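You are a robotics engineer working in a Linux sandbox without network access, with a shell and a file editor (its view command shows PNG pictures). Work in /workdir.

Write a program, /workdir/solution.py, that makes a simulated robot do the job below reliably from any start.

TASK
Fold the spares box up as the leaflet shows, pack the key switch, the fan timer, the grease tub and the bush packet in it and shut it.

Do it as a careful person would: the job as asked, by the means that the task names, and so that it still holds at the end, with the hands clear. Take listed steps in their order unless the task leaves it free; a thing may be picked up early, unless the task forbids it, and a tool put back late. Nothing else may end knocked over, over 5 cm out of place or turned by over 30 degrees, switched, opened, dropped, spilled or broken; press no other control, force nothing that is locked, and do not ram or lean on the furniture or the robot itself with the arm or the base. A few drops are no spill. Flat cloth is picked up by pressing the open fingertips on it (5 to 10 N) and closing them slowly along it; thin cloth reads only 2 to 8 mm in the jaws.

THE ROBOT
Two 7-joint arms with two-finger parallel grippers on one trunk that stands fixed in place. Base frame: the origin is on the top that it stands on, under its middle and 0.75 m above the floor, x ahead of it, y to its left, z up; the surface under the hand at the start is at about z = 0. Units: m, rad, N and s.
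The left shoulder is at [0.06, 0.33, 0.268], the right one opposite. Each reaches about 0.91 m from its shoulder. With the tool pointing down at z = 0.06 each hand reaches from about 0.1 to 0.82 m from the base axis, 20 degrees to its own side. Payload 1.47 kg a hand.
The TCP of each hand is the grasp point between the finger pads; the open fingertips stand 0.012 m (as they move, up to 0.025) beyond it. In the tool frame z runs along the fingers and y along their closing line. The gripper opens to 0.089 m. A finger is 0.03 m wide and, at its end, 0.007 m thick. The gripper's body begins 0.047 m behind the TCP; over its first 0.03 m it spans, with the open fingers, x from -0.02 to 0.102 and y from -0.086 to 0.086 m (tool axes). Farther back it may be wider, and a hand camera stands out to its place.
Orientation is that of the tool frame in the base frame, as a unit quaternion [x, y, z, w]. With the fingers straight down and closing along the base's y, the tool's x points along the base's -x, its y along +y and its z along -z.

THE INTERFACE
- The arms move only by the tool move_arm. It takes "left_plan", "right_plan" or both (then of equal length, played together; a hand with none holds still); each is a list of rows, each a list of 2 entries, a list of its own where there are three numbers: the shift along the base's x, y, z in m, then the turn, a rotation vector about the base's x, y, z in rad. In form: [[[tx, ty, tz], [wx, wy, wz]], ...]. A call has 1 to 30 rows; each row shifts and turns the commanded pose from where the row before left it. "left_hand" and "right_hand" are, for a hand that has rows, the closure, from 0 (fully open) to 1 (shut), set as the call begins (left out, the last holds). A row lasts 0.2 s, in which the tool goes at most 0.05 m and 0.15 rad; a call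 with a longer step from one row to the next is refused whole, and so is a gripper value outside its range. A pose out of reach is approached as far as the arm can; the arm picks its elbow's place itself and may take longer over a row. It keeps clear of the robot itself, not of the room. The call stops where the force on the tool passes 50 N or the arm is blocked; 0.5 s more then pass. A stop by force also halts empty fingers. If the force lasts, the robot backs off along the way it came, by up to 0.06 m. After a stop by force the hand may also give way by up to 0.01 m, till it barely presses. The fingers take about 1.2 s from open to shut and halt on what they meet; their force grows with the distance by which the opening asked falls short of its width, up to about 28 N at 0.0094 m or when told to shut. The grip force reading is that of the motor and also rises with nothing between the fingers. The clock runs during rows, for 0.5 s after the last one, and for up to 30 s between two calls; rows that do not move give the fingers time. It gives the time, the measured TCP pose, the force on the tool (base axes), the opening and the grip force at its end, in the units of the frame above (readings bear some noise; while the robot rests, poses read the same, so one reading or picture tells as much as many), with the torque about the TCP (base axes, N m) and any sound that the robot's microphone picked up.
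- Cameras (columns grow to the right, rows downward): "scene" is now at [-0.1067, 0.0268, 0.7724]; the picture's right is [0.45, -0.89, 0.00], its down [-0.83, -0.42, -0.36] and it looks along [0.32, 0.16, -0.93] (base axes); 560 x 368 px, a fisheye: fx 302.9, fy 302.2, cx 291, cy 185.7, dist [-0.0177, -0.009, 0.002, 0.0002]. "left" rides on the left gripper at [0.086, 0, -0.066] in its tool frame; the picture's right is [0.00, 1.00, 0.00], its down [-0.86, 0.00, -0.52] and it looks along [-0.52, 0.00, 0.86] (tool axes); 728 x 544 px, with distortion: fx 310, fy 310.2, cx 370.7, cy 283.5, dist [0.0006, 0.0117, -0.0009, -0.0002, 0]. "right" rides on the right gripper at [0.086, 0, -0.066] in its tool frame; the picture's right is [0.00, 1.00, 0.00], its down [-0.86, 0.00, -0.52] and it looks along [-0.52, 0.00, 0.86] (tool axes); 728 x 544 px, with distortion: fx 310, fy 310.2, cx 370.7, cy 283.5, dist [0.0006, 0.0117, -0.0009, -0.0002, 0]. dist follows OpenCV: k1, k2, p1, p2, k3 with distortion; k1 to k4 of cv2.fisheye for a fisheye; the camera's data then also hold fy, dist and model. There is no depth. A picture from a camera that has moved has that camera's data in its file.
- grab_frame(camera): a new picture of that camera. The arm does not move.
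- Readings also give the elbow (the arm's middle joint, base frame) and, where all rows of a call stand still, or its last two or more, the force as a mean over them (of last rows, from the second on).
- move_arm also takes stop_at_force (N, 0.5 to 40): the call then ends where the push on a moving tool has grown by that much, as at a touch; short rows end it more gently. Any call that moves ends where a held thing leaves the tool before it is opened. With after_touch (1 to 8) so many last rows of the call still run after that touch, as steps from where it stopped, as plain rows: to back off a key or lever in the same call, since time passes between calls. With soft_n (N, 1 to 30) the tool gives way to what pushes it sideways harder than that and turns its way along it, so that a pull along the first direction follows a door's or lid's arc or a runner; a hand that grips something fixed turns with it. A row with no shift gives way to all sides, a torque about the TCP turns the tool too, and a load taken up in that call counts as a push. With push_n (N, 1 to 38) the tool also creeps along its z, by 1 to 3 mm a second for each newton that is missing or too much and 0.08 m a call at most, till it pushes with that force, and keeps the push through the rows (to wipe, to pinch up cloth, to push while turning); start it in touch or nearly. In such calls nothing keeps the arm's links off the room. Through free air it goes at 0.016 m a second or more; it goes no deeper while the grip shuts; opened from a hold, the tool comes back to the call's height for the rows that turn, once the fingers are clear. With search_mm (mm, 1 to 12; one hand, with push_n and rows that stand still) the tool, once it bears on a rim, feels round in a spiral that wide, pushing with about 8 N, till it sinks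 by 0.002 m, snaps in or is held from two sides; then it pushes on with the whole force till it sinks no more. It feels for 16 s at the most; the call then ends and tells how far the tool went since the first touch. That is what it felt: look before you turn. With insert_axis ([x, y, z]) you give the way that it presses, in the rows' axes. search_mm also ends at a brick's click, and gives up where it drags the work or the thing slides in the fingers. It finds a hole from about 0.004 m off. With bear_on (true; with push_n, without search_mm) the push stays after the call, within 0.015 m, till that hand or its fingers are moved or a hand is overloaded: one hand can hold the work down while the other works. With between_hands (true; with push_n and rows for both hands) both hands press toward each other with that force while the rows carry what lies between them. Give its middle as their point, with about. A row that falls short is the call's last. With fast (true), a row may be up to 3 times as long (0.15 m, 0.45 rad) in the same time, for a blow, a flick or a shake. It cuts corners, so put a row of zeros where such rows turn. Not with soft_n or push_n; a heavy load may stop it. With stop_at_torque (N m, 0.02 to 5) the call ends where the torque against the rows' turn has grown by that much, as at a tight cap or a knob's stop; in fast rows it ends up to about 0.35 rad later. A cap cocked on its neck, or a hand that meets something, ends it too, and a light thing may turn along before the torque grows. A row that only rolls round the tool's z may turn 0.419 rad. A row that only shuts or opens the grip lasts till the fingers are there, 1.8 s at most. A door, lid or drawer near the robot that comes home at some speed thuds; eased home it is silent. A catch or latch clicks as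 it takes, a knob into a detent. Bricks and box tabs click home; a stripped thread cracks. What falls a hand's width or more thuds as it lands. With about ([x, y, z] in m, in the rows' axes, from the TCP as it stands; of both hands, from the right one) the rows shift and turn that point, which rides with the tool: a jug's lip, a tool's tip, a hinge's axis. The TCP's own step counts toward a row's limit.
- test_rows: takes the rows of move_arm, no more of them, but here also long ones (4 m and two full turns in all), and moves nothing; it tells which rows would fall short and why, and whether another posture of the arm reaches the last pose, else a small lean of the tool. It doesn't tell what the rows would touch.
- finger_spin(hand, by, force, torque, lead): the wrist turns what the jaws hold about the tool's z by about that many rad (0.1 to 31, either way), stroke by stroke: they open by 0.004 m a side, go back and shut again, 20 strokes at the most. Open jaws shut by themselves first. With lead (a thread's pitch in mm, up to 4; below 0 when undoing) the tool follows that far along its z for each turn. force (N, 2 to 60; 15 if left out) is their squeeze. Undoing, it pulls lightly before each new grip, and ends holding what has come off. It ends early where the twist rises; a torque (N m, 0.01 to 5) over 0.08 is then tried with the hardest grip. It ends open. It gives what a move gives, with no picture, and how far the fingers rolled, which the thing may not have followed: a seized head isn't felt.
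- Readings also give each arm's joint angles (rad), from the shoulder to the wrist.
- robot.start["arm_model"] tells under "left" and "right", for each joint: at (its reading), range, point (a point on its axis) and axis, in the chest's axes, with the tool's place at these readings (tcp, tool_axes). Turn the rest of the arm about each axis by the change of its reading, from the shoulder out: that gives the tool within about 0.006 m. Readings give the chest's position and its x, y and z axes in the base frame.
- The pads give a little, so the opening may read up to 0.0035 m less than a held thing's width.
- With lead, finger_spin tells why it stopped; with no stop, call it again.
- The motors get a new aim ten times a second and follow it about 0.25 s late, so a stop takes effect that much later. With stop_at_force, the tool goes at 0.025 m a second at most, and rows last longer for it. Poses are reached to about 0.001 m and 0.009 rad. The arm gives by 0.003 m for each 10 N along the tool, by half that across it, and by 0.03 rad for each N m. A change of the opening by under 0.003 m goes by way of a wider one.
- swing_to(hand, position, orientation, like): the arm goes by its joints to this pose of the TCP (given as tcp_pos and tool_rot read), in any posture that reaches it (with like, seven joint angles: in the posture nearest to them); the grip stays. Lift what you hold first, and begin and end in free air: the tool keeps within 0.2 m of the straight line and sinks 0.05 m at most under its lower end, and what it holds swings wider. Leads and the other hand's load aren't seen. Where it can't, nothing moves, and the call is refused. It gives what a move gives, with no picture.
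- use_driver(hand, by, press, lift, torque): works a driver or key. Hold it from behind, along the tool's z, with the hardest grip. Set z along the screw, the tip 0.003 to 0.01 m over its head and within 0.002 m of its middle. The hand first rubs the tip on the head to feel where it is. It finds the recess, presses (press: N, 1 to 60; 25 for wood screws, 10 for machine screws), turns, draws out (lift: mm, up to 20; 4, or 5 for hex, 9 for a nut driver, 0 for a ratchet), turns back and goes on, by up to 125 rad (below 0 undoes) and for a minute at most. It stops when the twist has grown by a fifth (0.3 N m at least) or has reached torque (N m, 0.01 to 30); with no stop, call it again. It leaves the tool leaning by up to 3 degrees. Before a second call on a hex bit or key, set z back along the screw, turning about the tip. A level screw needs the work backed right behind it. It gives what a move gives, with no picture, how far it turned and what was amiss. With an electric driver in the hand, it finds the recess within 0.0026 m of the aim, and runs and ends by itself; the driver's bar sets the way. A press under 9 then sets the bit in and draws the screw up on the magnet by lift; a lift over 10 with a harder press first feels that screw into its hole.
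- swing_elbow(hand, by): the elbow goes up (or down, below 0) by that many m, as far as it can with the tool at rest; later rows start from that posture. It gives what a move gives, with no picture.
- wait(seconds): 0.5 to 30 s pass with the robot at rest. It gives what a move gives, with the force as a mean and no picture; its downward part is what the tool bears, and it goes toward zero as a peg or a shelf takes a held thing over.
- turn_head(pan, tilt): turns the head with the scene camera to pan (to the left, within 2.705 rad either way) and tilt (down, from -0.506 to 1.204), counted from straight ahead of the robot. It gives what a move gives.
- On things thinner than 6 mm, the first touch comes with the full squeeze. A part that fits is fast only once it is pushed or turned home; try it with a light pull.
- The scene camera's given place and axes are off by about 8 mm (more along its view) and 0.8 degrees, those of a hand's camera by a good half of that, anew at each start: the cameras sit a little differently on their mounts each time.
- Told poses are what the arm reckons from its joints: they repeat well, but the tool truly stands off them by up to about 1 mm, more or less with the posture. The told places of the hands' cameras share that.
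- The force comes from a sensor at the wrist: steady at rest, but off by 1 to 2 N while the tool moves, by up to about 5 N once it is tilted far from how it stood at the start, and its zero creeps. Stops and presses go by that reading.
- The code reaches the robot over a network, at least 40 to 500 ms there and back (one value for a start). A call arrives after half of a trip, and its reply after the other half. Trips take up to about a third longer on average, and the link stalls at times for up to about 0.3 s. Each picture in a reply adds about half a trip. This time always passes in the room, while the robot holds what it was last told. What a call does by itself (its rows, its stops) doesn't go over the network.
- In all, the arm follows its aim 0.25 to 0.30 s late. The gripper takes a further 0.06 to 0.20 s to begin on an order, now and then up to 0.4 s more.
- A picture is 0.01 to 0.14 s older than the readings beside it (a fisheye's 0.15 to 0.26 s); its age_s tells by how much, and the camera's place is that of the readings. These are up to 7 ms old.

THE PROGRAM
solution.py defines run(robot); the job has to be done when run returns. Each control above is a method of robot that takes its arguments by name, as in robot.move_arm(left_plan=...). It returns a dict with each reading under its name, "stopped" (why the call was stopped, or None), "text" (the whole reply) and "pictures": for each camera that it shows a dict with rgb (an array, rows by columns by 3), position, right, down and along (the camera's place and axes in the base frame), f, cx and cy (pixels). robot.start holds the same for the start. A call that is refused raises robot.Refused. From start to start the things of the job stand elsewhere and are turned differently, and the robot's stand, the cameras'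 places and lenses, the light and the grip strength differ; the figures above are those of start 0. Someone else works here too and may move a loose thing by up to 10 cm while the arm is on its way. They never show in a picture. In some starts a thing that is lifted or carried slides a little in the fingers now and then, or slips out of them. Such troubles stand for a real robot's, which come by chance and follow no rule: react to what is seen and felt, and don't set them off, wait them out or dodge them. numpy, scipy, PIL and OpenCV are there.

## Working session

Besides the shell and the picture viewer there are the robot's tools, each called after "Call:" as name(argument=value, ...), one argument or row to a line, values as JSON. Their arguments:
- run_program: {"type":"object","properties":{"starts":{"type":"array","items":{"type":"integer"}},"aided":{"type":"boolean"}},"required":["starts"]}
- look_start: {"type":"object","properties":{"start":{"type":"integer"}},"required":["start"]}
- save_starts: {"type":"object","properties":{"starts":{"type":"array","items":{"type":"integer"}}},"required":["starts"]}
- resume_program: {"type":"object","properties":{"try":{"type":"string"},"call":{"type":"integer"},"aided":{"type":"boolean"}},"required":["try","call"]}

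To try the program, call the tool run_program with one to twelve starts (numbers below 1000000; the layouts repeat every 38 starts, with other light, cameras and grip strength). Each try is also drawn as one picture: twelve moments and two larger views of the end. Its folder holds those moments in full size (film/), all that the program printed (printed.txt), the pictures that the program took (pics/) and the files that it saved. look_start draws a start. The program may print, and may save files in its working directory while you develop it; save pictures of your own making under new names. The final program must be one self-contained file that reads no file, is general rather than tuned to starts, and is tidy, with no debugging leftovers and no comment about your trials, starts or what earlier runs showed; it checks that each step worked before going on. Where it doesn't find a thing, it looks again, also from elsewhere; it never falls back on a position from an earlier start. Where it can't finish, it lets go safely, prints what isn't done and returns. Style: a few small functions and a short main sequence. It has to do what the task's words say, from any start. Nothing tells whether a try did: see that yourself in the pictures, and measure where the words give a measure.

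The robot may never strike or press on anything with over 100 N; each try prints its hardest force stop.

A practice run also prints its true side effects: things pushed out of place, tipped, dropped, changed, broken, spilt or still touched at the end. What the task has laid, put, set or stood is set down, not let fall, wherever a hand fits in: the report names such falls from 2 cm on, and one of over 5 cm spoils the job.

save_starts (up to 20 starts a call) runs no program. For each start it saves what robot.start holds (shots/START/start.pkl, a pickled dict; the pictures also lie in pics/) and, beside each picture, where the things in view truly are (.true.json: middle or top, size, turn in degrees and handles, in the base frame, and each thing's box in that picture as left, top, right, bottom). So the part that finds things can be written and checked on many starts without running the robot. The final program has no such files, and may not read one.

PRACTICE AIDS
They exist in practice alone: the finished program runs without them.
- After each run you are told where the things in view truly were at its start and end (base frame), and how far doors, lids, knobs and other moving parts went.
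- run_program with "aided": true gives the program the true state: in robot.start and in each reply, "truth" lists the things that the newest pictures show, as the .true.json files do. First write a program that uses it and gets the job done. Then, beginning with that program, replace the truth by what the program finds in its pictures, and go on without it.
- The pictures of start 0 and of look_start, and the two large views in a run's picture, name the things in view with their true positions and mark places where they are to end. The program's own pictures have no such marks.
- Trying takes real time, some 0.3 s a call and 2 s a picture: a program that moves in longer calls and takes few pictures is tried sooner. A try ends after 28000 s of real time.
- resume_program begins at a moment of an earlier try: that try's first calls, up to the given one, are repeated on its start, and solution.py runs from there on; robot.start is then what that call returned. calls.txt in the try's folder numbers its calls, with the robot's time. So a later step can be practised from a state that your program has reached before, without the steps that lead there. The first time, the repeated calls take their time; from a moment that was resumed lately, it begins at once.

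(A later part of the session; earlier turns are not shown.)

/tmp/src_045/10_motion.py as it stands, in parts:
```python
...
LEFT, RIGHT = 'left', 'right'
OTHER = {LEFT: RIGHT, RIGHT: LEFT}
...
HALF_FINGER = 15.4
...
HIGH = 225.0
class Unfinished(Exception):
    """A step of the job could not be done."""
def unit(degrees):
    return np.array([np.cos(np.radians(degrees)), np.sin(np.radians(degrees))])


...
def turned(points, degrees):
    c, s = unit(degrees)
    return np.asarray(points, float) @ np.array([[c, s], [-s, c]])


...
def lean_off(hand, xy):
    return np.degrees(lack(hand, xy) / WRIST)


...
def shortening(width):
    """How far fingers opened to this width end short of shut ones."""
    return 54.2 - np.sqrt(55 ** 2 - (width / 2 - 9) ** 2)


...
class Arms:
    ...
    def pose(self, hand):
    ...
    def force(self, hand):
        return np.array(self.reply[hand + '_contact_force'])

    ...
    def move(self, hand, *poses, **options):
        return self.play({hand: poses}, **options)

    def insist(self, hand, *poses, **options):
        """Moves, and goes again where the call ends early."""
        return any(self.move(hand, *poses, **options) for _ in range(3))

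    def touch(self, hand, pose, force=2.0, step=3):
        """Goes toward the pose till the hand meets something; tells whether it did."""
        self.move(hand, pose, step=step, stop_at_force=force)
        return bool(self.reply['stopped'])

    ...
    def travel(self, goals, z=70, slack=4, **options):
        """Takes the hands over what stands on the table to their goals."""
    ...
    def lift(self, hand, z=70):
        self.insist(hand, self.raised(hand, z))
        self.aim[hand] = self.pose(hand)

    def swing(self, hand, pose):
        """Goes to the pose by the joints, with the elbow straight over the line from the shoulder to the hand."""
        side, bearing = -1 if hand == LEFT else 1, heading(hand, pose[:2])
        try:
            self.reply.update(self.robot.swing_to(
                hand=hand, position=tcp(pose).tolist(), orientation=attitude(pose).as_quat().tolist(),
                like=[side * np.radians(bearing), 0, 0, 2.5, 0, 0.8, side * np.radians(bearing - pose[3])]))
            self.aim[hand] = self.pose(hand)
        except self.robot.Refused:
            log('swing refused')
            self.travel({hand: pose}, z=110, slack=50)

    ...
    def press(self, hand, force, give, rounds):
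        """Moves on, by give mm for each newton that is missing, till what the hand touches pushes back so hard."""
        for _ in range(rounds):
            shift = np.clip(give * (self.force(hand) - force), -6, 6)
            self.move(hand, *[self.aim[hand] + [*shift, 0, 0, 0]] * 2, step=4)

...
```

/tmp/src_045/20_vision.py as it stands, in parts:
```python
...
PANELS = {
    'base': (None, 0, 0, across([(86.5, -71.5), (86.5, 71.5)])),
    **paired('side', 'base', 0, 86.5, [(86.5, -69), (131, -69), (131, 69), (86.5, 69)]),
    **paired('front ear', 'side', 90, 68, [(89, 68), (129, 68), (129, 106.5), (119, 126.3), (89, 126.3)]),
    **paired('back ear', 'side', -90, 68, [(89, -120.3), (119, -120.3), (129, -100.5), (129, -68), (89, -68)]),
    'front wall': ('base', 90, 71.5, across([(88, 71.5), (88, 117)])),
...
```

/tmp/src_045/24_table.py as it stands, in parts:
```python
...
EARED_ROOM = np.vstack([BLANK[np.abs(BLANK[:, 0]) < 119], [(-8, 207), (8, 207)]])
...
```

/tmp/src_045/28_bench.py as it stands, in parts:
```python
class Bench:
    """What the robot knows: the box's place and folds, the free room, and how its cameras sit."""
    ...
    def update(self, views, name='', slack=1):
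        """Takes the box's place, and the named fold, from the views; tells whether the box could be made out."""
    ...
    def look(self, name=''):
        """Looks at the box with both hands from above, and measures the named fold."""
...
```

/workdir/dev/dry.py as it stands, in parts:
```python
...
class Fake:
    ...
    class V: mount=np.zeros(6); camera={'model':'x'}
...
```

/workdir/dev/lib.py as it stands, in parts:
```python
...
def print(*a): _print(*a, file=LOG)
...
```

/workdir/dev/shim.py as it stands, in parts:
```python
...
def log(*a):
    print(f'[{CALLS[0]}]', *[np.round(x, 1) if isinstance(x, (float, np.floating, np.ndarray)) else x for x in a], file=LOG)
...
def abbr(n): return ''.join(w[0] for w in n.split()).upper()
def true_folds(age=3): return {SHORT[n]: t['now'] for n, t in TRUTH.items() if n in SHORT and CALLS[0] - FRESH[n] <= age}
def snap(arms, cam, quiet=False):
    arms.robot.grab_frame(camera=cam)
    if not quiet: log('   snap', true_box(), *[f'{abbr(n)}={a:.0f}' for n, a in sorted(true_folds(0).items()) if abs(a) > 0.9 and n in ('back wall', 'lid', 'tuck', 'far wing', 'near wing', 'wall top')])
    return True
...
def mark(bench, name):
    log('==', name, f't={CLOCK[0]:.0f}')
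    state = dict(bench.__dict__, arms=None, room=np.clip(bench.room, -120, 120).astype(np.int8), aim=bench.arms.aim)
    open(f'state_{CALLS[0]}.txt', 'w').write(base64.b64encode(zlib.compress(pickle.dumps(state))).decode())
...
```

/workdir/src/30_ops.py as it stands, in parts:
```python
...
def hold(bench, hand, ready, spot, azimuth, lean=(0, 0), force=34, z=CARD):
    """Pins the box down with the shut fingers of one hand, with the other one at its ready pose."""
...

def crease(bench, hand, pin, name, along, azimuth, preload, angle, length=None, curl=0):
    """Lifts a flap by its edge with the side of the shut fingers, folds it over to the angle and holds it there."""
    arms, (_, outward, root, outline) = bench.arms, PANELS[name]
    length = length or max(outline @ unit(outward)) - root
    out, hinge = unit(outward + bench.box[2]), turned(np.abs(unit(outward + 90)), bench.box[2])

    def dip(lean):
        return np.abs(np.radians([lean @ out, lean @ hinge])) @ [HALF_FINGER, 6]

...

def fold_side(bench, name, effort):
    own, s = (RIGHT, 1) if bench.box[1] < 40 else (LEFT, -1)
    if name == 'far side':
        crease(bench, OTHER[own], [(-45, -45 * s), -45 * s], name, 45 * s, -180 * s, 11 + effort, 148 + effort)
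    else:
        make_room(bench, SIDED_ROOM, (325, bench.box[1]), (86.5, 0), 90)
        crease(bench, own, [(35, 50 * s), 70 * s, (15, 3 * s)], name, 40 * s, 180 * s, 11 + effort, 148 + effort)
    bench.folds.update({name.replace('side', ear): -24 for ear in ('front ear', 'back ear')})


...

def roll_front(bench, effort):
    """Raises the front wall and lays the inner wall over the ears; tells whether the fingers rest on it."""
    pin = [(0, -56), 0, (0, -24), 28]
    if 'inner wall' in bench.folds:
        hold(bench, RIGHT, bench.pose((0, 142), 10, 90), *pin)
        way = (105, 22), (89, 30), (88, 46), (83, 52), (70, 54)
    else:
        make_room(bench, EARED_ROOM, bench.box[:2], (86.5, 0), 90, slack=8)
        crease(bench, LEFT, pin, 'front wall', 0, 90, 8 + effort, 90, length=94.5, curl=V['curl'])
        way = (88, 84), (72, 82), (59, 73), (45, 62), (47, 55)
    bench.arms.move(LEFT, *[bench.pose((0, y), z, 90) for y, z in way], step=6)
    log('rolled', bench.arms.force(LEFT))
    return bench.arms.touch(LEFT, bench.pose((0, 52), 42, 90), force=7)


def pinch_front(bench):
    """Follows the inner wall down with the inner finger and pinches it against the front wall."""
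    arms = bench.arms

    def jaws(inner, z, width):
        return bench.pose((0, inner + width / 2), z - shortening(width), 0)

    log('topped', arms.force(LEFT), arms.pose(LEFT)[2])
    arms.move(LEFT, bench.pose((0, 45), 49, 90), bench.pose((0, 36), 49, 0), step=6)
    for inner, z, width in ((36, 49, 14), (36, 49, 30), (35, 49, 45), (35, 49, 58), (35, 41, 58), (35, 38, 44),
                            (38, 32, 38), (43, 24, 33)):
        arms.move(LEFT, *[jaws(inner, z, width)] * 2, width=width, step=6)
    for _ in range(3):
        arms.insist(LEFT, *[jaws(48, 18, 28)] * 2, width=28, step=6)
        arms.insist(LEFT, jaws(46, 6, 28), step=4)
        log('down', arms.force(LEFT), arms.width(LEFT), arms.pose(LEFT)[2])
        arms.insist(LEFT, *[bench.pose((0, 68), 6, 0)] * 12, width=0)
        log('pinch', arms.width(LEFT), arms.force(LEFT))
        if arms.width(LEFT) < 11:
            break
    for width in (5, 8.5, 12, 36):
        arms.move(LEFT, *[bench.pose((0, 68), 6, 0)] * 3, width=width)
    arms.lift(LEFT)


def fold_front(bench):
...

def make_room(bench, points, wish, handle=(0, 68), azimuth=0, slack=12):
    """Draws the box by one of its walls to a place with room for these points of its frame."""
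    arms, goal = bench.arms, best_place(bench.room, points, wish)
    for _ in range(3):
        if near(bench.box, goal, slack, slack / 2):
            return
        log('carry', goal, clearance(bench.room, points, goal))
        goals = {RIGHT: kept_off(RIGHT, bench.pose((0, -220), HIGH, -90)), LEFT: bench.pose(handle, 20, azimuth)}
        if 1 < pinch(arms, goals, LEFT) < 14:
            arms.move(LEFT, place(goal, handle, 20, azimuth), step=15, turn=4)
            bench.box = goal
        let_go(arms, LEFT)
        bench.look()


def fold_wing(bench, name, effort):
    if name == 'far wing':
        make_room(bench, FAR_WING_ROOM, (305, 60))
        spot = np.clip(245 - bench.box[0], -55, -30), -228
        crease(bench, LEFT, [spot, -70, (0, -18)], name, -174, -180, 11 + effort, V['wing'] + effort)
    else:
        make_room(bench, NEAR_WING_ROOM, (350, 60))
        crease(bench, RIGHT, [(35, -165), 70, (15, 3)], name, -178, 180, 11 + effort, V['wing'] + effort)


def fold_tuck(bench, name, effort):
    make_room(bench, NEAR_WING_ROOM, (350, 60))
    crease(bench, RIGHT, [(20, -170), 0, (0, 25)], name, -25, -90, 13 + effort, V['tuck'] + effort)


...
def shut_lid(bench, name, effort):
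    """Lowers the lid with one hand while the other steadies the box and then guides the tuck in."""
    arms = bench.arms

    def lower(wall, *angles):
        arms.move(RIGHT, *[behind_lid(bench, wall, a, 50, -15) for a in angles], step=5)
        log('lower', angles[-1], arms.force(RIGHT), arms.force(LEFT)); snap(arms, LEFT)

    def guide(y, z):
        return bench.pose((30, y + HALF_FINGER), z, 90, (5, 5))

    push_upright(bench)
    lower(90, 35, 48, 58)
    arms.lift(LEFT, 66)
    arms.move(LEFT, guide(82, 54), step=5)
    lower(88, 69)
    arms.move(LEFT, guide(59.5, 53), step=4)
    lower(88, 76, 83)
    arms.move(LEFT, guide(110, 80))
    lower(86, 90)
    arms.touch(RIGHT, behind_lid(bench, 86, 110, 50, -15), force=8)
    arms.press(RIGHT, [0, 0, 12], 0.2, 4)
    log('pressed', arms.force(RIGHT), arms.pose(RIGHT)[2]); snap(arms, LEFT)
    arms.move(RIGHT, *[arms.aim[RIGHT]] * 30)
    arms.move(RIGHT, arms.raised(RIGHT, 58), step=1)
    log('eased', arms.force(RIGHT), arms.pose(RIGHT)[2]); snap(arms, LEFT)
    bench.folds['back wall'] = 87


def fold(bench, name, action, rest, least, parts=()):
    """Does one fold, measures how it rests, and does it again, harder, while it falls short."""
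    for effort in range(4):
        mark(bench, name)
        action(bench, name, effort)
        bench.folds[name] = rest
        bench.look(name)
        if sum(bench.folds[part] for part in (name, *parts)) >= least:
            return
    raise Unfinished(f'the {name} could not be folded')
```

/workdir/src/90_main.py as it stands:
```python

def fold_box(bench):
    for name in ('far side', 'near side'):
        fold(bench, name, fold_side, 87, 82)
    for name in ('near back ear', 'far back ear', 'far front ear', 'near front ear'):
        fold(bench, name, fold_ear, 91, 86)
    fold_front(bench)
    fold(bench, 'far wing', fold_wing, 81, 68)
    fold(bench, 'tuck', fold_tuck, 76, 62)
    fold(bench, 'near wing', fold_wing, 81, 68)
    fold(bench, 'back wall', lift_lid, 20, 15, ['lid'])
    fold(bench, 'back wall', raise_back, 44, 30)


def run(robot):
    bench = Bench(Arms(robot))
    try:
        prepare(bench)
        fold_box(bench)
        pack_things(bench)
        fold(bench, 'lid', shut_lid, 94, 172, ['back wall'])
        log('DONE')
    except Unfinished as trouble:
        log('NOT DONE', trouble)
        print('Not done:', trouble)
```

```bash
cd /workdir && python3 - <<'E'
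p='src/30_ops.py'; s=open(p).read()
old=s[s.index("def crease("):s.index("def fold_side(")]
new='''class Flap:
    """A flap as the narrow side of shut fingers works on it; r runs outward from the box's middle."""

    def __init__(self, bench, hand, name, along, azimuth, edge=None):
        self.bench, self.arms, self.hand, self.azimuth, self.table = bench, bench.arms, hand, azimuth, 0
        _, outward, self.root, outline = PANELS[name]
        self.edge = edge or max(outline @ unit(outward))
        self.out, self.hinge = unit(outward + bench.box[2]), turned(np.abs(unit(outward + 90)), bench.box[2])
        self.origin = bench.box[:2] + along * self.hinge

    def dip(self, lean):
        return np.abs(np.radians([lean @ self.out, lean @ self.hinge])) @ [HALF_FINGER, 6]

    def at(self, r, z):
        """The pose with the fingers' inner corner at r and so high over the table."""
        xy = self.origin + (r + HALF_FINGER) * self.out
        lean = lean_off(self.hand, xy)
        return np.array([*xy, self.table + z + self.dip(lean), self.azimuth + self.bench.box[2], *lean])

    def corner(self, pose):
        return np.array([(pose[:2] - self.origin) @ self.out - HALF_FINGER, pose[2] - self.dip(pose[4:]) - self.table])

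    def behind(self, angle):
        return self.at(*(turned((self.edge - self.root - 9, -1.5), angle) + (self.root, 1)))

    def reach(self, pin):
        """Pins the box with the other hand and feels for the table in front of the flap."""
        hold(self.bench, OTHER[self.hand], self.at(self.edge + 9, 6), *pin)
        touched = self.arms.touch(self.hand, self.at(self.edge + 9, -4), step=2)
        self.table = self.corner(self.arms.pose(self.hand))[1]
        if not touched or self.table > 3:
            raise Unfinished('there is no room for the fingers at a flap')

    def press_edge(self, force):
        """Presses on the flap's edge; gives how much farther out it is felt than it was seen."""
        self.arms.move(self.hand, self.at(self.edge + 9, 0.3), self.at(self.edge - 1, 0.3), step=3)
        self.arms.press(self.hand, [*(force * self.out), 2], 0.35, 5)
        log('edge', self.table, self.corner(self.arms.pose(self.hand)) - (self.edge, 0), self.arms.force(self.hand))
        return np.clip(self.corner(self.arms.pose(self.hand))[0] - self.edge, -2.5, 4)

    def pry(self, force, root=None, stops=(4, 9), curl=0):
        """Takes the edge up along its arc by friction and lets it spring back; tells whether it stayed on."""
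        arms, root = self.arms, root or self.root
        length = self.edge - root
        arm, low = self.corner(arms.aim[self.hand]) - (root, 0)
        for angles in np.split(np.arange(3, 65, 3), stops):
            way = np.maximum(arm - curl * np.minimum(angles / 42, 1) ** 2, length - 13) * unit(angles)
            arms.move(self.hand, *[self.at(root + r, low + z) for r, z in way.T], step=6)
            push = turned([arms.force(self.hand)[:2] @ self.out, arms.force(self.hand)[2]], -angles[-1])
            arm += np.clip(0.3 * (push[0] - force), -1.5, 1.5)
            log('lifted', angles[-1], push, np.linalg.norm(self.corner(arms.pose(self.hand)) - (root, 0)) - length)
            if np.linalg.norm(push) < 1.5:
                break
        arms.move(self.hand, self.at(root + 0.7 * length, length), self.at(self.edge + 8, length / 2),
                  self.at(self.edge + 8, 2), step=15)
        log('  pried', *[f'{abbr(n)}={a:.0f}' for n, a in true_folds(0).items() if n in ('front wall', 'wall top', 'inner wall')] if self.edge == 166 and snap(arms, self.hand, True) else '')
        return angles[-1] > 50

    def push_to(self, angle):
        self.arms.move(self.hand, *map(self.behind, np.arange(18, angle, 8)), self.behind(angle), step=8)

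    def set_at(self, angle):
        """Holds the flap at the angle till its crease has set, and lets it come back."""
        asked, length = angle, self.edge - self.root
        for _ in range(4):
            r, z = self.corner(self.arms.pose(self.hand)) - (self.root, 1)
            asked += np.clip(angle - 2.5 - np.degrees(np.arctan2(z, r)), -6, 6)
            self.arms.move(self.hand, *[self.behind(asked)] * 5)
        log('held', asked, self.arms.force(self.hand))
        self.arms.move(self.hand, *map(self.behind, np.linspace(angle, 90, 5)),
                       self.at(self.root + length / 2, length), step=12)


def crease(bench, hand, pin, name, along, azimuth, force, angle):
    """Lifts a flap by its edge and folds it so far over that it springs back to about square."""
    flap = Flap(bench, hand, name, along, azimuth)
    flap.reach(pin)
    if bench.folds.get(name, 0) < 15:
        flap.origin += flap.press_edge(force) * flap.out
        flap.pry(force)
    flap.push_to(angle)
    flap.set_at(angle)


'''
s=s.replace(old,new)
old=s[s.index("def roll_front("):s.index("def make_room(")]
new='''def roll_front(bench, effort):
    """Curls and raises the front wall and lays the inner wall over the ears; tells whether the fingers rest on it."""
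    make_room(bench, EARED_ROOM, bench.box[:2], (86.5, 0), 90, slack=8)
    flap = Flap(bench, LEFT, 'front wall', 0, 90, edge=166)
    flap.reach([(0, -56), 0, (0, -24), 28])
    shift = max(flap.press_edge(14), -1) * flap.out
    flap.origin += shift
    bench.box[:2] += shift
    flap.pry(14, root=120)
    for _ in range(3):
        flap.press_edge(7 + effort)
        if flap.pry(7 + effort, stops=(4, 7, 9, 11, 13, 16), curl=3.5):
            flap.push_to(90)
            way = (88, 84), (72, 82), (59, 73), (45, 62), (47, 55)
            bench.arms.move(LEFT, *[bench.pose((0, y), z, 90) for y, z in way], step=6)
            log('rolled', bench.arms.force(LEFT))
            return bench.arms.touch(LEFT, bench.pose((0, 52), 42, 90), force=7)
    return False


def jaws(bench, inner, z, width):
    """The left hand's pose astride the front wall, with the inner fingertip at this y and z."""
    return bench.pose((0, inner + width / 2), z - shortening(width), 0)


def follow_down(bench):
    """Opens the fingers that rest on the inner wall, and swings it down with the inner one."""
    arms = bench.arms
    log('topped', arms.force(LEFT), arms.pose(LEFT)[2])
    arms.move(LEFT, bench.pose((0, 45), 49, 90), bench.pose((0, 36), 49, 0), step=6)
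    for inner, z, width in ((36, 49, 14), (36, 49, 30), (35, 49, 45), (35, 49, 58), (35, 41, 58), (35, 38, 44),
                            (38, 32, 38), (43, 24, 33)):
        arms.move(LEFT, *[jaws(bench, inner, z, width)] * 2, width=width, step=6)


def pinch_front(bench):
    """Pinches the foot of the inner wall against the front wall, again and again till they meet."""
    arms = bench.arms
    for _ in range(6):
        arms.insist(LEFT, *[jaws(bench, 48, 18, 28)] * 2, width=28, step=6)
        arms.insist(LEFT, jaws(bench, 46, 5.5, 28), step=4)
        log('down', arms.force(LEFT), arms.width(LEFT), arms.pose(LEFT)[2])
        outward = unit(bench.box[2] + 90)
        bench.box[:2] += np.clip(0.25 * (arms.force(LEFT)[:2] @ outward - 2), 0, 2) * outward
        arms.insist(LEFT, *[bench.pose((0, 68), 6, 0)] * 12, width=0)
        log('pinch', arms.width(LEFT), arms.force(LEFT))
        if arms.width(LEFT) < 11:
            break
    for width in (5, 8.5, 12, 36):
        arms.move(LEFT, *[bench.pose((0, 68), 6, 0)] * 3, width=width)
    arms.lift(LEFT)


def lock_front(bench):
    """Pinches the double wall together and presses on its top; tells whether both tabs were heard to click."""
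    arms, locked = bench.arms, bench.arms.clicks + 2
    follow_down(bench)
    for _ in range(3):
        pinch_front(bench)
        for x in (0, -45, 45):
            arms.travel({LEFT: bench.pose((x, 66), 56, 90)}, width=0)
            arms.touch(LEFT, bench.pose((x, 66), 40, 90), force=25)
            log('seated', arms.force(LEFT), arms.pose(LEFT)[2])
            if arms.clicks >= locked:
                return True
        arms.travel({LEFT: jaws(bench, 40, 30, 40)}, width=40)
    return False


def fold_front(bench):
    for effort in range(4):
        mark(bench, 'front wall')
        if attempt(bench, roll_front, effort):
            if not lock_front(bench):
                break
            bench.folds.update({part: 90 for part in PANELS if 'front' in part}, **{'wall top': 90, 'inner wall': 90})
            bench.folds.update({'far side': 89, 'near side': 89})
            return bench.look()
        bench.look()
    raise Unfinished('the front wall could not be locked')


'''
s=s.replace(old,new)
s=s.replace("name, -174, -180, 11 + effort, V['wing'] + effort)","name, -174, -180, 11 + effort, 149 + 2 * effort)").replace("name, -178, 180, 11 + effort, V['wing'] + effort)","name, -178, 180, 11 + effort, 151 + 2 * effort)").replace("V['tuck'] + effort","135 + 2 * effort")
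s=s.replace('''    lower(90, 35, 48, 58)
''','''    lower(90, 35, 48, 58)
    if arms.force(RIGHT)[2] > 10:
        raise Unfinished('a wing does not go into the box')
''').replace("lower(88, 76, 83)","lower(88, 76, 84)")
old=s[s.index("def fold(bench, name, action"):]
new='''def attempt(bench, action, *details):
    """Gives what the action gives; where it is broken off, the hands let go and rise."""
    try:
        return action(bench, *details)
    except (Unfinished, bench.arms.robot.Refused) as trouble:
        log('  > broken off:', trouble)
        bench.arms.withdraw()


def fold(bench, name, action, rest, least, parts=()):
    """Does one fold, measures how it rests, and does it again, harder, while it falls short."""
    for effort in range(4):
        mark(bench, name)
        attempt(bench, action, name, effort)
        bench.folds[name] = rest
        bench.look(name)
        if sum(bench.folds[part] for part in (name, *parts)) >= least:
            return
    raise Unfinished(f'the {name} could not be folded')
'''
s=s.replace(old,new)
open(p,'w').write(s)
p='src/10_motion.py'; s=open(p).read()
s=s.replace('''    def swing(self, hand, pose):''','''    def withdraw(self):
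        """Sets down or lets go of whatever a hand has in its jaws, and takes both hands up."""
        for hand in (LEFT, RIGHT):
            self.aim[hand] = pose = self.pose(hand)
            if self.reply[hand + '_grip_force'] > 8 and self.width(hand) > 1:
                if self.width(hand) > 15:
                    self.touch(hand, np.array([*pose[:2], 2, *pose[3:]]), force=4, step=5)
                self.move(hand, *[self.aim[hand]] * 5, width=self.width(hand) + 12)
            self.lift(hand, HIGH)

    def swing(self, hand, pose):''')
open(p,'w').write(s)
open('src/90_main.py','w').write('''

def fold_box(bench):
    for name in ('far side', 'near side'):
        fold(bench, name, fold_side, 87, 82)
    for name in ('near back ear', 'far back ear', 'far front ear', 'near front ear'):
        fold(bench, name, fold_ear, 91, 86)
    fold_front(bench)
    fold(bench, 'far wing', fold_wing, 86, 84)
    fold(bench, 'tuck', fold_tuck, 79, 66)
    fold(bench, 'near wing', fold_wing, 86, 83.5)
    fold(bench, 'back wall', lift_lid, 20, 15, ['lid'])
    fold(bench, 'back wall', raise_back, 44, 30)


def shut_box(bench):
    fold(bench, 'lid', shut_lid, 92, 168, ['back wall'])


def run(robot):
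    bench = Bench(Arms(robot))
    steps = {'lay the blank ready': prepare, 'fold the box': fold_box, 'pack it': pack_things, 'shut it': shut_box}
    try:
        for name, step in list(steps.items()):
            step(bench)
            del steps[name]
        log('DONE')
    except (Unfinished, robot.Refused) as trouble:
        log('NOT DONE', trouble)
        bench.arms.withdraw()
        print(f'Stopped, as {trouble}. Not done: {", ".join(steps)}.')
''')
E
grep -h grip_force runs/046_start0/raw.txt | python3 -c "
import sys,json
seen=set()
for l in sys.stdin:
    r=json.loads(l)
    for h in ('left','right'):
        k=(round(r[h+'_width']*1000/3)*3, round(r[h+'_grip_force']/3)*3)
        seen.add(k)
print(sorted(seen))"; grep -h grip_force runs/045_start5/raw.txt | python3 -c "
import sys,json
seen=set()
for l in sys.stdin:
    r=json.loads(l)
    for h in ('left',):
        k=(round(r[h+'_width']*1000/3)*3, round(r[h+'_grip_force']/3)*3)
        if k[0]>14: seen.add(k)
print(sorted(seen))"; cat dev/dry.py | head -60
```

```text
[(0, 21), (0, 24), (3, 24), (9, 3), (9, 12), (9, 27), (12, 0), (15, 0), (27, 0), (30, 0), (30, 3), (33, 3), (36, 0), (39, 0), (45, 0), (45, 3), (57, 0), (60, 3)]
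[(15, 0), (27, 0), (27, 3), (27, 27), (30, 0), (33, 0), (36, 0), (36, 27), (39, 0), (39, 3), (45, 0), (45, 27), (48, 0), (51, 0), (54, 0), (57, 0), (66, 0), (69, 0)]
"""Plays solution.py on a robot without physics or vision and reports the least kinematic margins per call."""
import sys, pickle, glob, numpy as np, os, traceback
sys.path.insert(0,'/workdir/dev'); import kin
from scipy.spatial.transform import Rotation as Rot
from layouts import things
from cam import load
LIM=dict(arms=18,hands=0,ownL=20,ownR=20,pole=5,j4L=-3,j4R=-3,j7L=3,j7R=3)
class Fake:
    class Refused(Exception): pass
    def __init__(s,n):
        s.start=pickle.load(open(f'/workdir/shots/{n}/start.pkl','rb')); s.T=things(n); s.st=dict(s.start); s.n=0; s.start['truth']=list(s.T.values()); s.seen=set()
    def pose(s,h): return np.array(s.st[h+'_tcp_pos']),Rot.from_quat(s.st[h+'_tool_rot']).as_matrix()
    def move_arm(s,**kw):
        s.n+=1; n=len(kw.get('left_plan') or kw.get('right_plan')); assert n<=30; w={}
        stop='stop_at_force' in kw; s.st['clock']+=0.6+0.2*n
        for i in range(n):
            for h in ('left','right'):
                if h+'_plan' in kw:
                    d,r=map(np.array,kw[h+'_plan'][i]); p,R=s.pose(h); roll=np.linalg.norm(np.cross(r,R[:,2]))<0.01 and np.linalg.norm(d)<1e-4
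                    assert np.linalg.norm(d)<=0.05 and np.linalg.norm(r)<=(0.419 if roll else 0.15),(d,r)
                    if stop and s.step not in S.THINGS: d=d*0.45
                    s.st[h+'_tcp_pos']=list(p+d); s.st[h+'_tool_rot']=list((Rot.from_rotvec(r)*Rot.from_matrix(R)).as_quat())
                    if h+'_hand' in kw: s.st[h+'_width']=max(0.089*(1-kw[h+'_hand']),0.009)
            if (i%2==0 or i==n-1) and s.n>1:
                m=kin.check(s.pose('left'),s.pose('right'),s.st['left_width'],s.st['right_width'])
                for k,v in m.items(): w[k]=min(w.get(k,1e9),v)
        bad={k:round(v) for k,v in w.items() if v<LIM[k]}
        where=[f.name+':'+str(f.lineno) for f in traceback.extract_stack() if f.filename.endswith('solution.py') and f.name not in ('run','fold','fold_box','f','play','move','travel','hover','touch')]
        if bad and (where[0],*bad) not in s.seen: s.seen.add((where[0],*bad)); print('  ',s.step,bad,*[np.round(s.pose(h)[0]*1e3) for h in ('left','right')],where[:2])
        return dict(s.st,stopped='touch' if stop else None,text='',truth=[],heard='click click' if kw.get('stop_at_force')==25 else '')
    def wait(s,**k): s.n+=1; return dict(s.st,text='')
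    turn_head=wait
    def grab_frame(s,camera): return dict(s.st,text='')
    def swing_to(s,hand,position,orientation,like):
        s.st[hand+'_tcp_pos']=position; s.st[hand+'_tool_rot']=orientation; s.st[hand+'_joint angles']=like; s.st['clock']+=1.5; return dict(s.st,text='')
if __name__=='__main__':
    os.chdir('/tmp'); sys.path.insert(0,'/workdir'); import solution as S
    S.Arms.force=lambda s,h: np.array([0,0,7.]); S.Bench.view=lambda s,c: None; S.Bench.update=lambda s,v,r=None,slack=0: True; S.fit_box=lambda v,b,f,slack: (b,f,1)
    S.search_thing=lambda v,t,a,r: [np.array([*(1000*np.array(f.T[k]['centre'][:2])),f.T[k]['yaw']]) for k in S.THINGS if S.THINGS[k] is t][0]
    S.still_there=lambda *a: True; S.Arms.width=lambda s,h: S.THINGS[f.step].width if f.step in S.THINGS else 9
    class V: mount=np.zeros(6); camera={'model':'x'}
    S.Bench.view=lambda s,c: V
    for n in map(int,sys.argv[1:]):
        f=Fake(n); f.step='start'; S.mark=lambda b,name: (setattr(f,'step',name),f.places.append(tuple(b.box.round().astype(int).tolist())) if tuple(b.box.round()) not in f.places else 0); f.places=[]
        run=sorted(glob.glob('/workdir/runs/0[4-9]*_*')+glob.glob('/workdir/runs/037_*'))[::-1]; d=[r for r in run if int(r.split('start')[1])%38==n and ('037_' in r or os.path.exists(r+'/log.txt') and 'survey' in open(r+'/log.txt').read(600))]
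        files=[x for x in sorted(glob.glob(d[0]+'/pics/*.png')) if '/000' not in x and 'scene' not in x][:6] if d else [f'/workdir/shots/{n}/pics/000_{c}.png' for c in ('scene','left','right')]
        S.TRUTH.clear(); S.Spy(f); views=[S.View(load(x),np.zeros(6)) for x in files]; S.search_box=lambda v,fo,l: S.true_box()
        if not hasattr(S,"fr"): S.fr=S.free_room; S.st=S.search_tray
        S.search_tray=lambda v: np.array([*(1000*np.mean([f.T[k]['centre'][:2] for k in S.THINGS],0)),f.T['key switch']['yaw']]); S.free_room=lambda v,b,fo,t: S.fr(views,b,fo,S.st(views))
        print('layout',n,d[0][-12:] if d else ''); S.run(f); print('   calls',f.n,'clock',round(f.st['clock']),f.places)
```

```bash
cd /workdir && bash dev/mk.sh && wc -l src/*.py solution.py && grep -n "V\[" src/*.py; cat dev/mk.sh; cat dev/sum.sh
```

```text
   210 src/10_motion.py
   202 src/20_vision.py
   106 src/24_table.py
    48 src/26_things.py
    85 src/28_bench.py
   446 src/30_ops.py
   106 src/40_pack.py
    31 src/90_main.py
  1286 solution.py
  2520 total
#!/bin/bash
# mk.sh            : whole program with logging
# mk.sh eN TRY CALL: dev/eN.py defines go(bench); resumes from the state marked at CALL of TRY
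cd /workdir; cat src/*.py dev/shim.py > solution.py
if [ -z "$1" ]; then printf '\n_run = run\ndef run(robot):\n    _run(Spy(robot))\n' >> solution.py
elif [ -z "$2" ]; then cat dev/$1.py >> solution.py; printf '\ndef run(robot):\n    go(Bench(Arms(Spy(robot))))\n' >> solution.py
else cat dev/$1.py >> solution.py; printf '\ndef run(robot):\n    go(restored(robot, %s, "%s"))\n' $3 "$(cat runs/$2/state_$3.txt)" >> solution.py; fi
python3 -c "import ast;ast.parse(open('solution.py').read())"
#!/bin/bash
# sum.sh RUN: one paragraph per start: steps with times, replies, outcome
for d in /workdir/runs/$1_*; do echo "--- ${d##*/}"; grep -E "==|DONE|  >|Error" $d/log.txt | sed -E 's/out of reach, approached as far as the arm can: row [0-9]+ \(row [0-9]+:/OOR/; s/; the commanded pose.*//; s/ +/ /g; s/== //; s/stopped in row [0-9]+/stop/; s/the force on the tool/F/' | grep -v -E "${2:-xxxx}" | cut -c1-95 | awk '{printf "%s|", $0} END {print ""}' | cut -c1-${3:-1500}; done
```

```bash
cd /workdir && cat src/10_motion.py src/28_bench.py
```

```text
from collections import namedtuple

import cv2
import numpy as np
from scipy import ndimage
from scipy.spatial.transform import Rotation

LEFT, RIGHT = 'left', 'right'
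OTHER = {LEFT: RIGHT, RIGHT: LEFT}
BASES = {LEFT: np.array([60, 330]), RIGHT: np.array([60, -330])}
TIP = 24.0
HALF_FINGER = 15.4
WRIST = 271.0
NEAREST = 215.0
HIGH = 225.0


class Unfinished(Exception):
    """A step of the job could not be done."""


def unit(degrees):
    return np.array([np.cos(np.radians(degrees)), np.sin(np.radians(degrees))])


def distance(points, point):
    return np.linalg.norm(points - point, axis=-1)


def turned(points, degrees):
    c, s = unit(degrees)
    return np.asarray(points, float) @ np.array([[c, s], [-s, c]])


def heading(hand, xy):
    """The direction from an arm's base to a place on the table."""
    away = np.asarray(xy) - BASES[hand]
    return np.degrees(np.arctan2(away[..., 1], away[..., 0]))


def lack(hand, xy):
    """The shift that takes a place out to where the arm's wrist is clear of its own base."""
    return max(NEAREST - distance(xy, BASES[hand]), 0) * unit(heading(hand, xy))


def kept_off(hand, pose):
    return pose + [*lack(hand, pose[:2]), 0, 0, 0, 0]


def lean_off(hand, xy):
    return np.degrees(lack(hand, xy) / WRIST)


def lean_turn(lean):
    return Rotation.from_rotvec([-lean[1], lean[0], 0], degrees=True)


def attitude(pose):
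    return lean_turn(pose[4:]) * Rotation.from_euler('xz', [180, pose[3]], degrees=True)


def tcp(pose):
    return (pose[:3] - attitude(pose).apply([0, 0, TIP])) / 1000


def place(frame, xy, z, azimuth, lean=(0, 0)):
    """A hand pose given in a frame (x, y, yaw) on the table."""
    return np.array([*(frame[:2] + turned(xy, frame[2])), z, azimuth + frame[2], *turned(lean, frame[2])])


def shortening(width):
    """How far fingers opened to this width end short of shut ones."""
    return 54.2 - np.sqrt(55 ** 2 - (width / 2 - 9) ** 2)


def row_count(span, step, turn):
    most = turn if np.abs(np.delete(span, 3)).max() > 1e-6 else 22
    return int(max(np.linalg.norm(span[:3]) / step, np.linalg.norm(span[3:]) / most)) + 1


def rows(poses):
    return [[(tcp(b) - tcp(a)).tolist(), (attitude(b) * attitude(a).inv()).as_rotvec().tolist()]
            for a, b in zip(poses, poses[1:])]


class Arms:
    def __init__(self, robot):
        self.robot, self.reply, self.clicks = robot, dict(robot.start), 0
        self.aim = {hand: self.pose(hand) for hand in (LEFT, RIGHT)}

    def pose(self, hand):
        rotation = Rotation.from_quat(self.reply[hand + '_tool_rot'])
        down = rotation.apply([0, 0, 1])
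        slant = np.hypot(down[0], down[1]) + 1e-9
        lean = -down[:2] / slant * np.degrees(np.arctan2(slant, -down[2]))
        x = (lean_turn(lean).inv() * rotation).apply([1, 0, 0])
        least = -225 if hand == LEFT else -135
        azimuth = (np.degrees(np.arctan2(x[1], x[0])) - least) % 360 + least
        return np.array([*(1000 * np.array(self.reply[hand + '_tcp_pos']) + TIP * down), azimuth, *lean])

    def force(self, hand):
        return np.array(self.reply[hand + '_contact_force'])

    def width(self, hand):
        return 1000 * self.reply[hand + '_width']

    def play(self, paths, step=44, turn=8, width=None, **options):
        """Moves the hands through their poses, in step with each other; tells whether they got to the end."""
        line = [np.array([self.aim[hand] for hand in paths])]
        for poses in map(np.array, zip(*paths.values())):
            count = max(row_count(span, step, turn) for span in poses - line[-1])
            line += list(np.linspace(line[-1], poses, count + 1)[1:])
        if width is not None:
            widths = width if isinstance(width, dict) else dict.fromkeys(paths, width)
            options.update({hand + '_hand': float(np.clip(1 - widths[hand] / 89, 0, 1)) for hand in paths})
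        for first in range(0, len(line) - 1, 30):
            plans = {hand + '_plan': rows(np.array(line)[first:first + 31, i]) for i, hand in enumerate(paths)}
            self.reply.update(self.robot.move_arm(**plans, **options))
            self.clicks += self.reply.pop('heard', '').count('click')
            short = bool(self.reply['stopped']) or 'out of reach' in self.reply['text']
            if short:
                break
        for hand, poses in paths.items():
            self.aim[hand] = self.pose(hand) if short or 'push_n' in options else poses[-1]
        return not short

    def move(self, hand, *poses, **options):
        return self.play({hand: poses}, **options)

    def insist(self, hand, *poses, **options):
        """Moves, and goes again where the call ends early."""
        return any(self.move(hand, *poses, **options) for _ in range(3))

    def touch(self, hand, pose, force=2.0, step=3):
        """Goes toward the pose till the hand meets something; tells whether it did."""
        self.move(hand, pose, step=step, stop_at_force=force)
        return bool(self.reply['stopped'])

    def raised(self, hand, z):
        pose = self.aim[hand].copy()
        pose[2] = max(pose[2], z)
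        return pose

    def over(self, hand, pose, z):
        """The way to a pose from above, crossing at height z or more; the hand spins where it is highest."""
        start, above = self.raised(hand, z), pose.copy()
        above[2] = max(pose[2], z)
        spun = (start if start[2] >= above[2] else above).copy()
        bearing = heading(hand, spun[:2])
        spun[3] = np.clip(above[3] if start[2] >= above[2] else start[3], bearing - 165, bearing + 165)
        return [start, kept_off(hand, (start + spun) / 2), spun, kept_off(hand, (spun + above) / 2), above, pose]

    def travel(self, goals, z=70, slack=4, **options):
        """Takes the hands over what stands on the table to their goals."""
        for _ in range(3):
            arrived = self.play({hand: self.over(hand, pose, z) for hand, pose in goals.items()}, **options)
            self.aim.update({hand: self.pose(hand) for hand in goals})
            if arrived and self.play({hand: [pose] for hand, pose in goals.items()}):
                return
        if max(distance(self.pose(hand), pose) for hand, pose in goals.items()) > slack:
            raise Unfinished('a hand did not get to its place')

    def lift(self, hand, z=70):
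        self.insist(hand, self.raised(hand, z))
        self.aim[hand] = self.pose(hand)

    def withdraw(self):
        """Sets down or lets go of whatever a hand has in its jaws, and takes both hands up."""
        for hand in (LEFT, RIGHT):
            self.aim[hand] = pose = self.pose(hand)
            if self.reply[hand + '_grip_force'] > 8 and self.width(hand) > 1:
                if self.width(hand) > 15:
                    self.touch(hand, np.array([*pose[:2], 2, *pose[3:]]), force=4, step=5)
                self.move(hand, *[self.aim[hand]] * 5, width=self.width(hand) + 12)
            self.lift(hand, HIGH)

    def swing(self, hand, pose):
        """Goes to the pose by the joints, with the elbow straight over the line from the shoulder to the hand."""
        side, bearing = -1 if hand == LEFT else 1, heading(hand, pose[:2])
        try:
            self.reply.update(self.robot.swing_to(
                hand=hand, position=tcp(pose).tolist(), orientation=attitude(pose).as_quat().tolist(),
                like=[side * np.radians(bearing), 0, 0, 2.5, 0, 0.8, side * np.radians(bearing - pose[3])]))
            self.aim[hand] = self.pose(hand)
        except self.robot.Refused:
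            log('swing refused')
            self.travel({hand: pose}, z=110, slack=50)

    def hover(self, goals, by_joints=False):
        """Takes the hands, shut, to places high over the table, and sets their elbows straight there."""
        goals = {hand: kept_off(hand, pose) for hand, pose in goals.items()}
        if not by_joints:
            self.travel(goals, z=110, slack=50, width=0)
        for hand, pose in goals.items():
            if by_joints or abs(self.reply[hand + '_joint angles'][2]) > 0.3:
                self.swing(hand, pose)

    def press(self, hand, force, give, rounds):
        """Moves on, by give mm for each newton that is missing, till what the hand touches pushes back so hard."""
        for _ in range(rounds):
            shift = np.clip(give * (self.force(hand) - force), -6, 6)
            self.move(hand, *[self.aim[hand] + [*shift, 0, 0, 0]] * 2, step=4)

    def bear(self, hand, force):
        """Presses down, and keeps pressing till that hand is moved again."""
        self.press(hand, [0, 0, force], 0.2, 4)
        log('pressed', self.force(hand), self.pose(hand))
        along = force * np.cos(np.radians(np.hypot(*self.aim[hand][4:])))
        self.move(hand, *[self.aim[hand]] * 3, push_n=float(along), bear_on=True)
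        log('bear', self.force(hand), self.pose(hand))


class Bench:
    """What the robot knows: the box's place and folds, the free room, and how its cameras sit."""

    def __init__(self, arms):
        self.arms, self.box, self.folds, self.tray, self.room, self.lost = arms, None, {}, None, None, {}
        self.mounts = {camera: np.zeros(6) for camera in (LEFT, RIGHT, 'scene')}

    def view(self, camera):
        return View(self.arms.robot.grab_frame(camera=camera)['pictures'][camera], self.mounts[camera], camera)

    def pose(self, xy, z, azimuth, lean=(0, 0)):
        return place(self.box, xy, z, azimuth, lean)

    def leaning(self, hand, spots, lean=(0, 0), toward=None, least=NEAREST):
        """Adds to the lean till the wrist is far enough from its own base at these spots of the box frame."""
        away = np.array(spots) - turned(BASES[hand] - self.box[:2], -self.box[2])
        toward = away.mean(0) if toward is None else np.array(toward) * np.sign(away.mean(0) @ toward)
        leans = lean + np.arange(28)[:, None] * toward / np.linalg.norm(toward)
        wrists = away + WRIST * np.sin(np.radians(leans))[:, None]
        return leans[np.minimum(np.linalg.norm(wrists, axis=2).min(1), least).argmax()]

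    def survey(self):
        """Looks over the whole table from several places."""
        arms, views = self.arms, []
        arms.play({hand: [arms.raised(hand, HIGH), np.array([min(pose[0], 320), pose[1], HIGH, *pose[3:]])]
                   for hand, pose in arms.aim.items()}, width=0)
        arms.reply.update(arms.robot.turn_head(pan=0.0, tilt=1.2))
        for x, y, azimuth in ((280, 260, -150), (330, 340, 0), (300, 120, 0)):
            arms.hover({RIGHT: np.array([x, -y, HIGH, -azimuth, 0, 0]), LEFT: np.array([x, y, HIGH, azimuth, 0, 0])},
                       by_joints=not views)
            views += [self.view(camera) for camera in (LEFT, RIGHT, 'scene')[:2 + (y > 300)]]
        self.box, self.tray = search_box(views, self.folds, self.box), search_tray(views)
        self.room = free_room([view for view in views if view.camera['model'] != 'fisheye'],
                              self.box, self.folds, self.tray)
        log('survey', self.box, true_box(), self.tray)

    def update(self, views, name='', slack=1):
        """Takes the box's place, and the named fold, from the views; tells whether the box could be made out."""
        states = LID_STATES if name in LID_STATES[0] else [{name: angle} for angle in ANGLES]

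        def fit(guess):
            box, folds, quality = fit_box(views, guess, self.folds, slack)
            if name.endswith(' ear'):
                folds[name] = ear_angle(views, box, folds, name)
            elif name:
                box, folds, quality = fit_box(views, box, likeliest_folds(views, box, folds, states), slack / 2)
            report(self, box, folds, quality)
            return box, folds, quality

        fits = [fit(self.box)]
        if fits[0][2] < 0.75:
            fits.append(fit(search_box(views, self.folds, self.box)))
        box, folds, quality = max(fits, key=lambda found: found[2])
        if quality > 0.6:
            self.box = box
            self.folds.update({part: folds[part] for part in states[0] if part})
        return quality > 0.6

    def glance(self):
        """Finds the flat blank from where the hands are, even with a camera that is not yet calibrated."""
        return any(self.update([self.view(hand)], slack=3) for hand in (RIGHT, LEFT))

    def look(self, name=''):
        """Looks at the box with both hands from above, and measures the named fold."""
        for _ in range(3):
            self.arms.hover({LEFT: self.pose((0, 55), HIGH, 90), RIGHT: self.pose((0, -155), HIGH, -90)})
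            if self.update([self.view(LEFT), self.view(RIGHT)], name):
                return
            self.survey()
        raise Unfinished('the box cannot be made out')

    def calibrate(self, hand):
        """Finds how the hand's camera sits from views of the flat blank from all round."""
        side, views = 1 if hand == LEFT else -1, []
        for azimuth in (90, -30, -150):
            self.arms.hover({OTHER[hand]: self.pose((20, -50 - 240 * side), HIGH, -90 * side),
                             hand: self.pose((max(10, 305 - self.box[0]), -50 + 30 * side), 190, azimuth * side)})
            views.append(self.view(hand))
        box, _, quality = fit_box(views, self.box, {}, slack=3)
        log('calibrate', hand, views[0].mount * [1, 1, 1, 10, 10, 10], box, true_box(), 100 * quality)
        if quality > 0.6:
            self.box, self.mounts[hand] = box, views[0].mount
        return quality > 0.6
```

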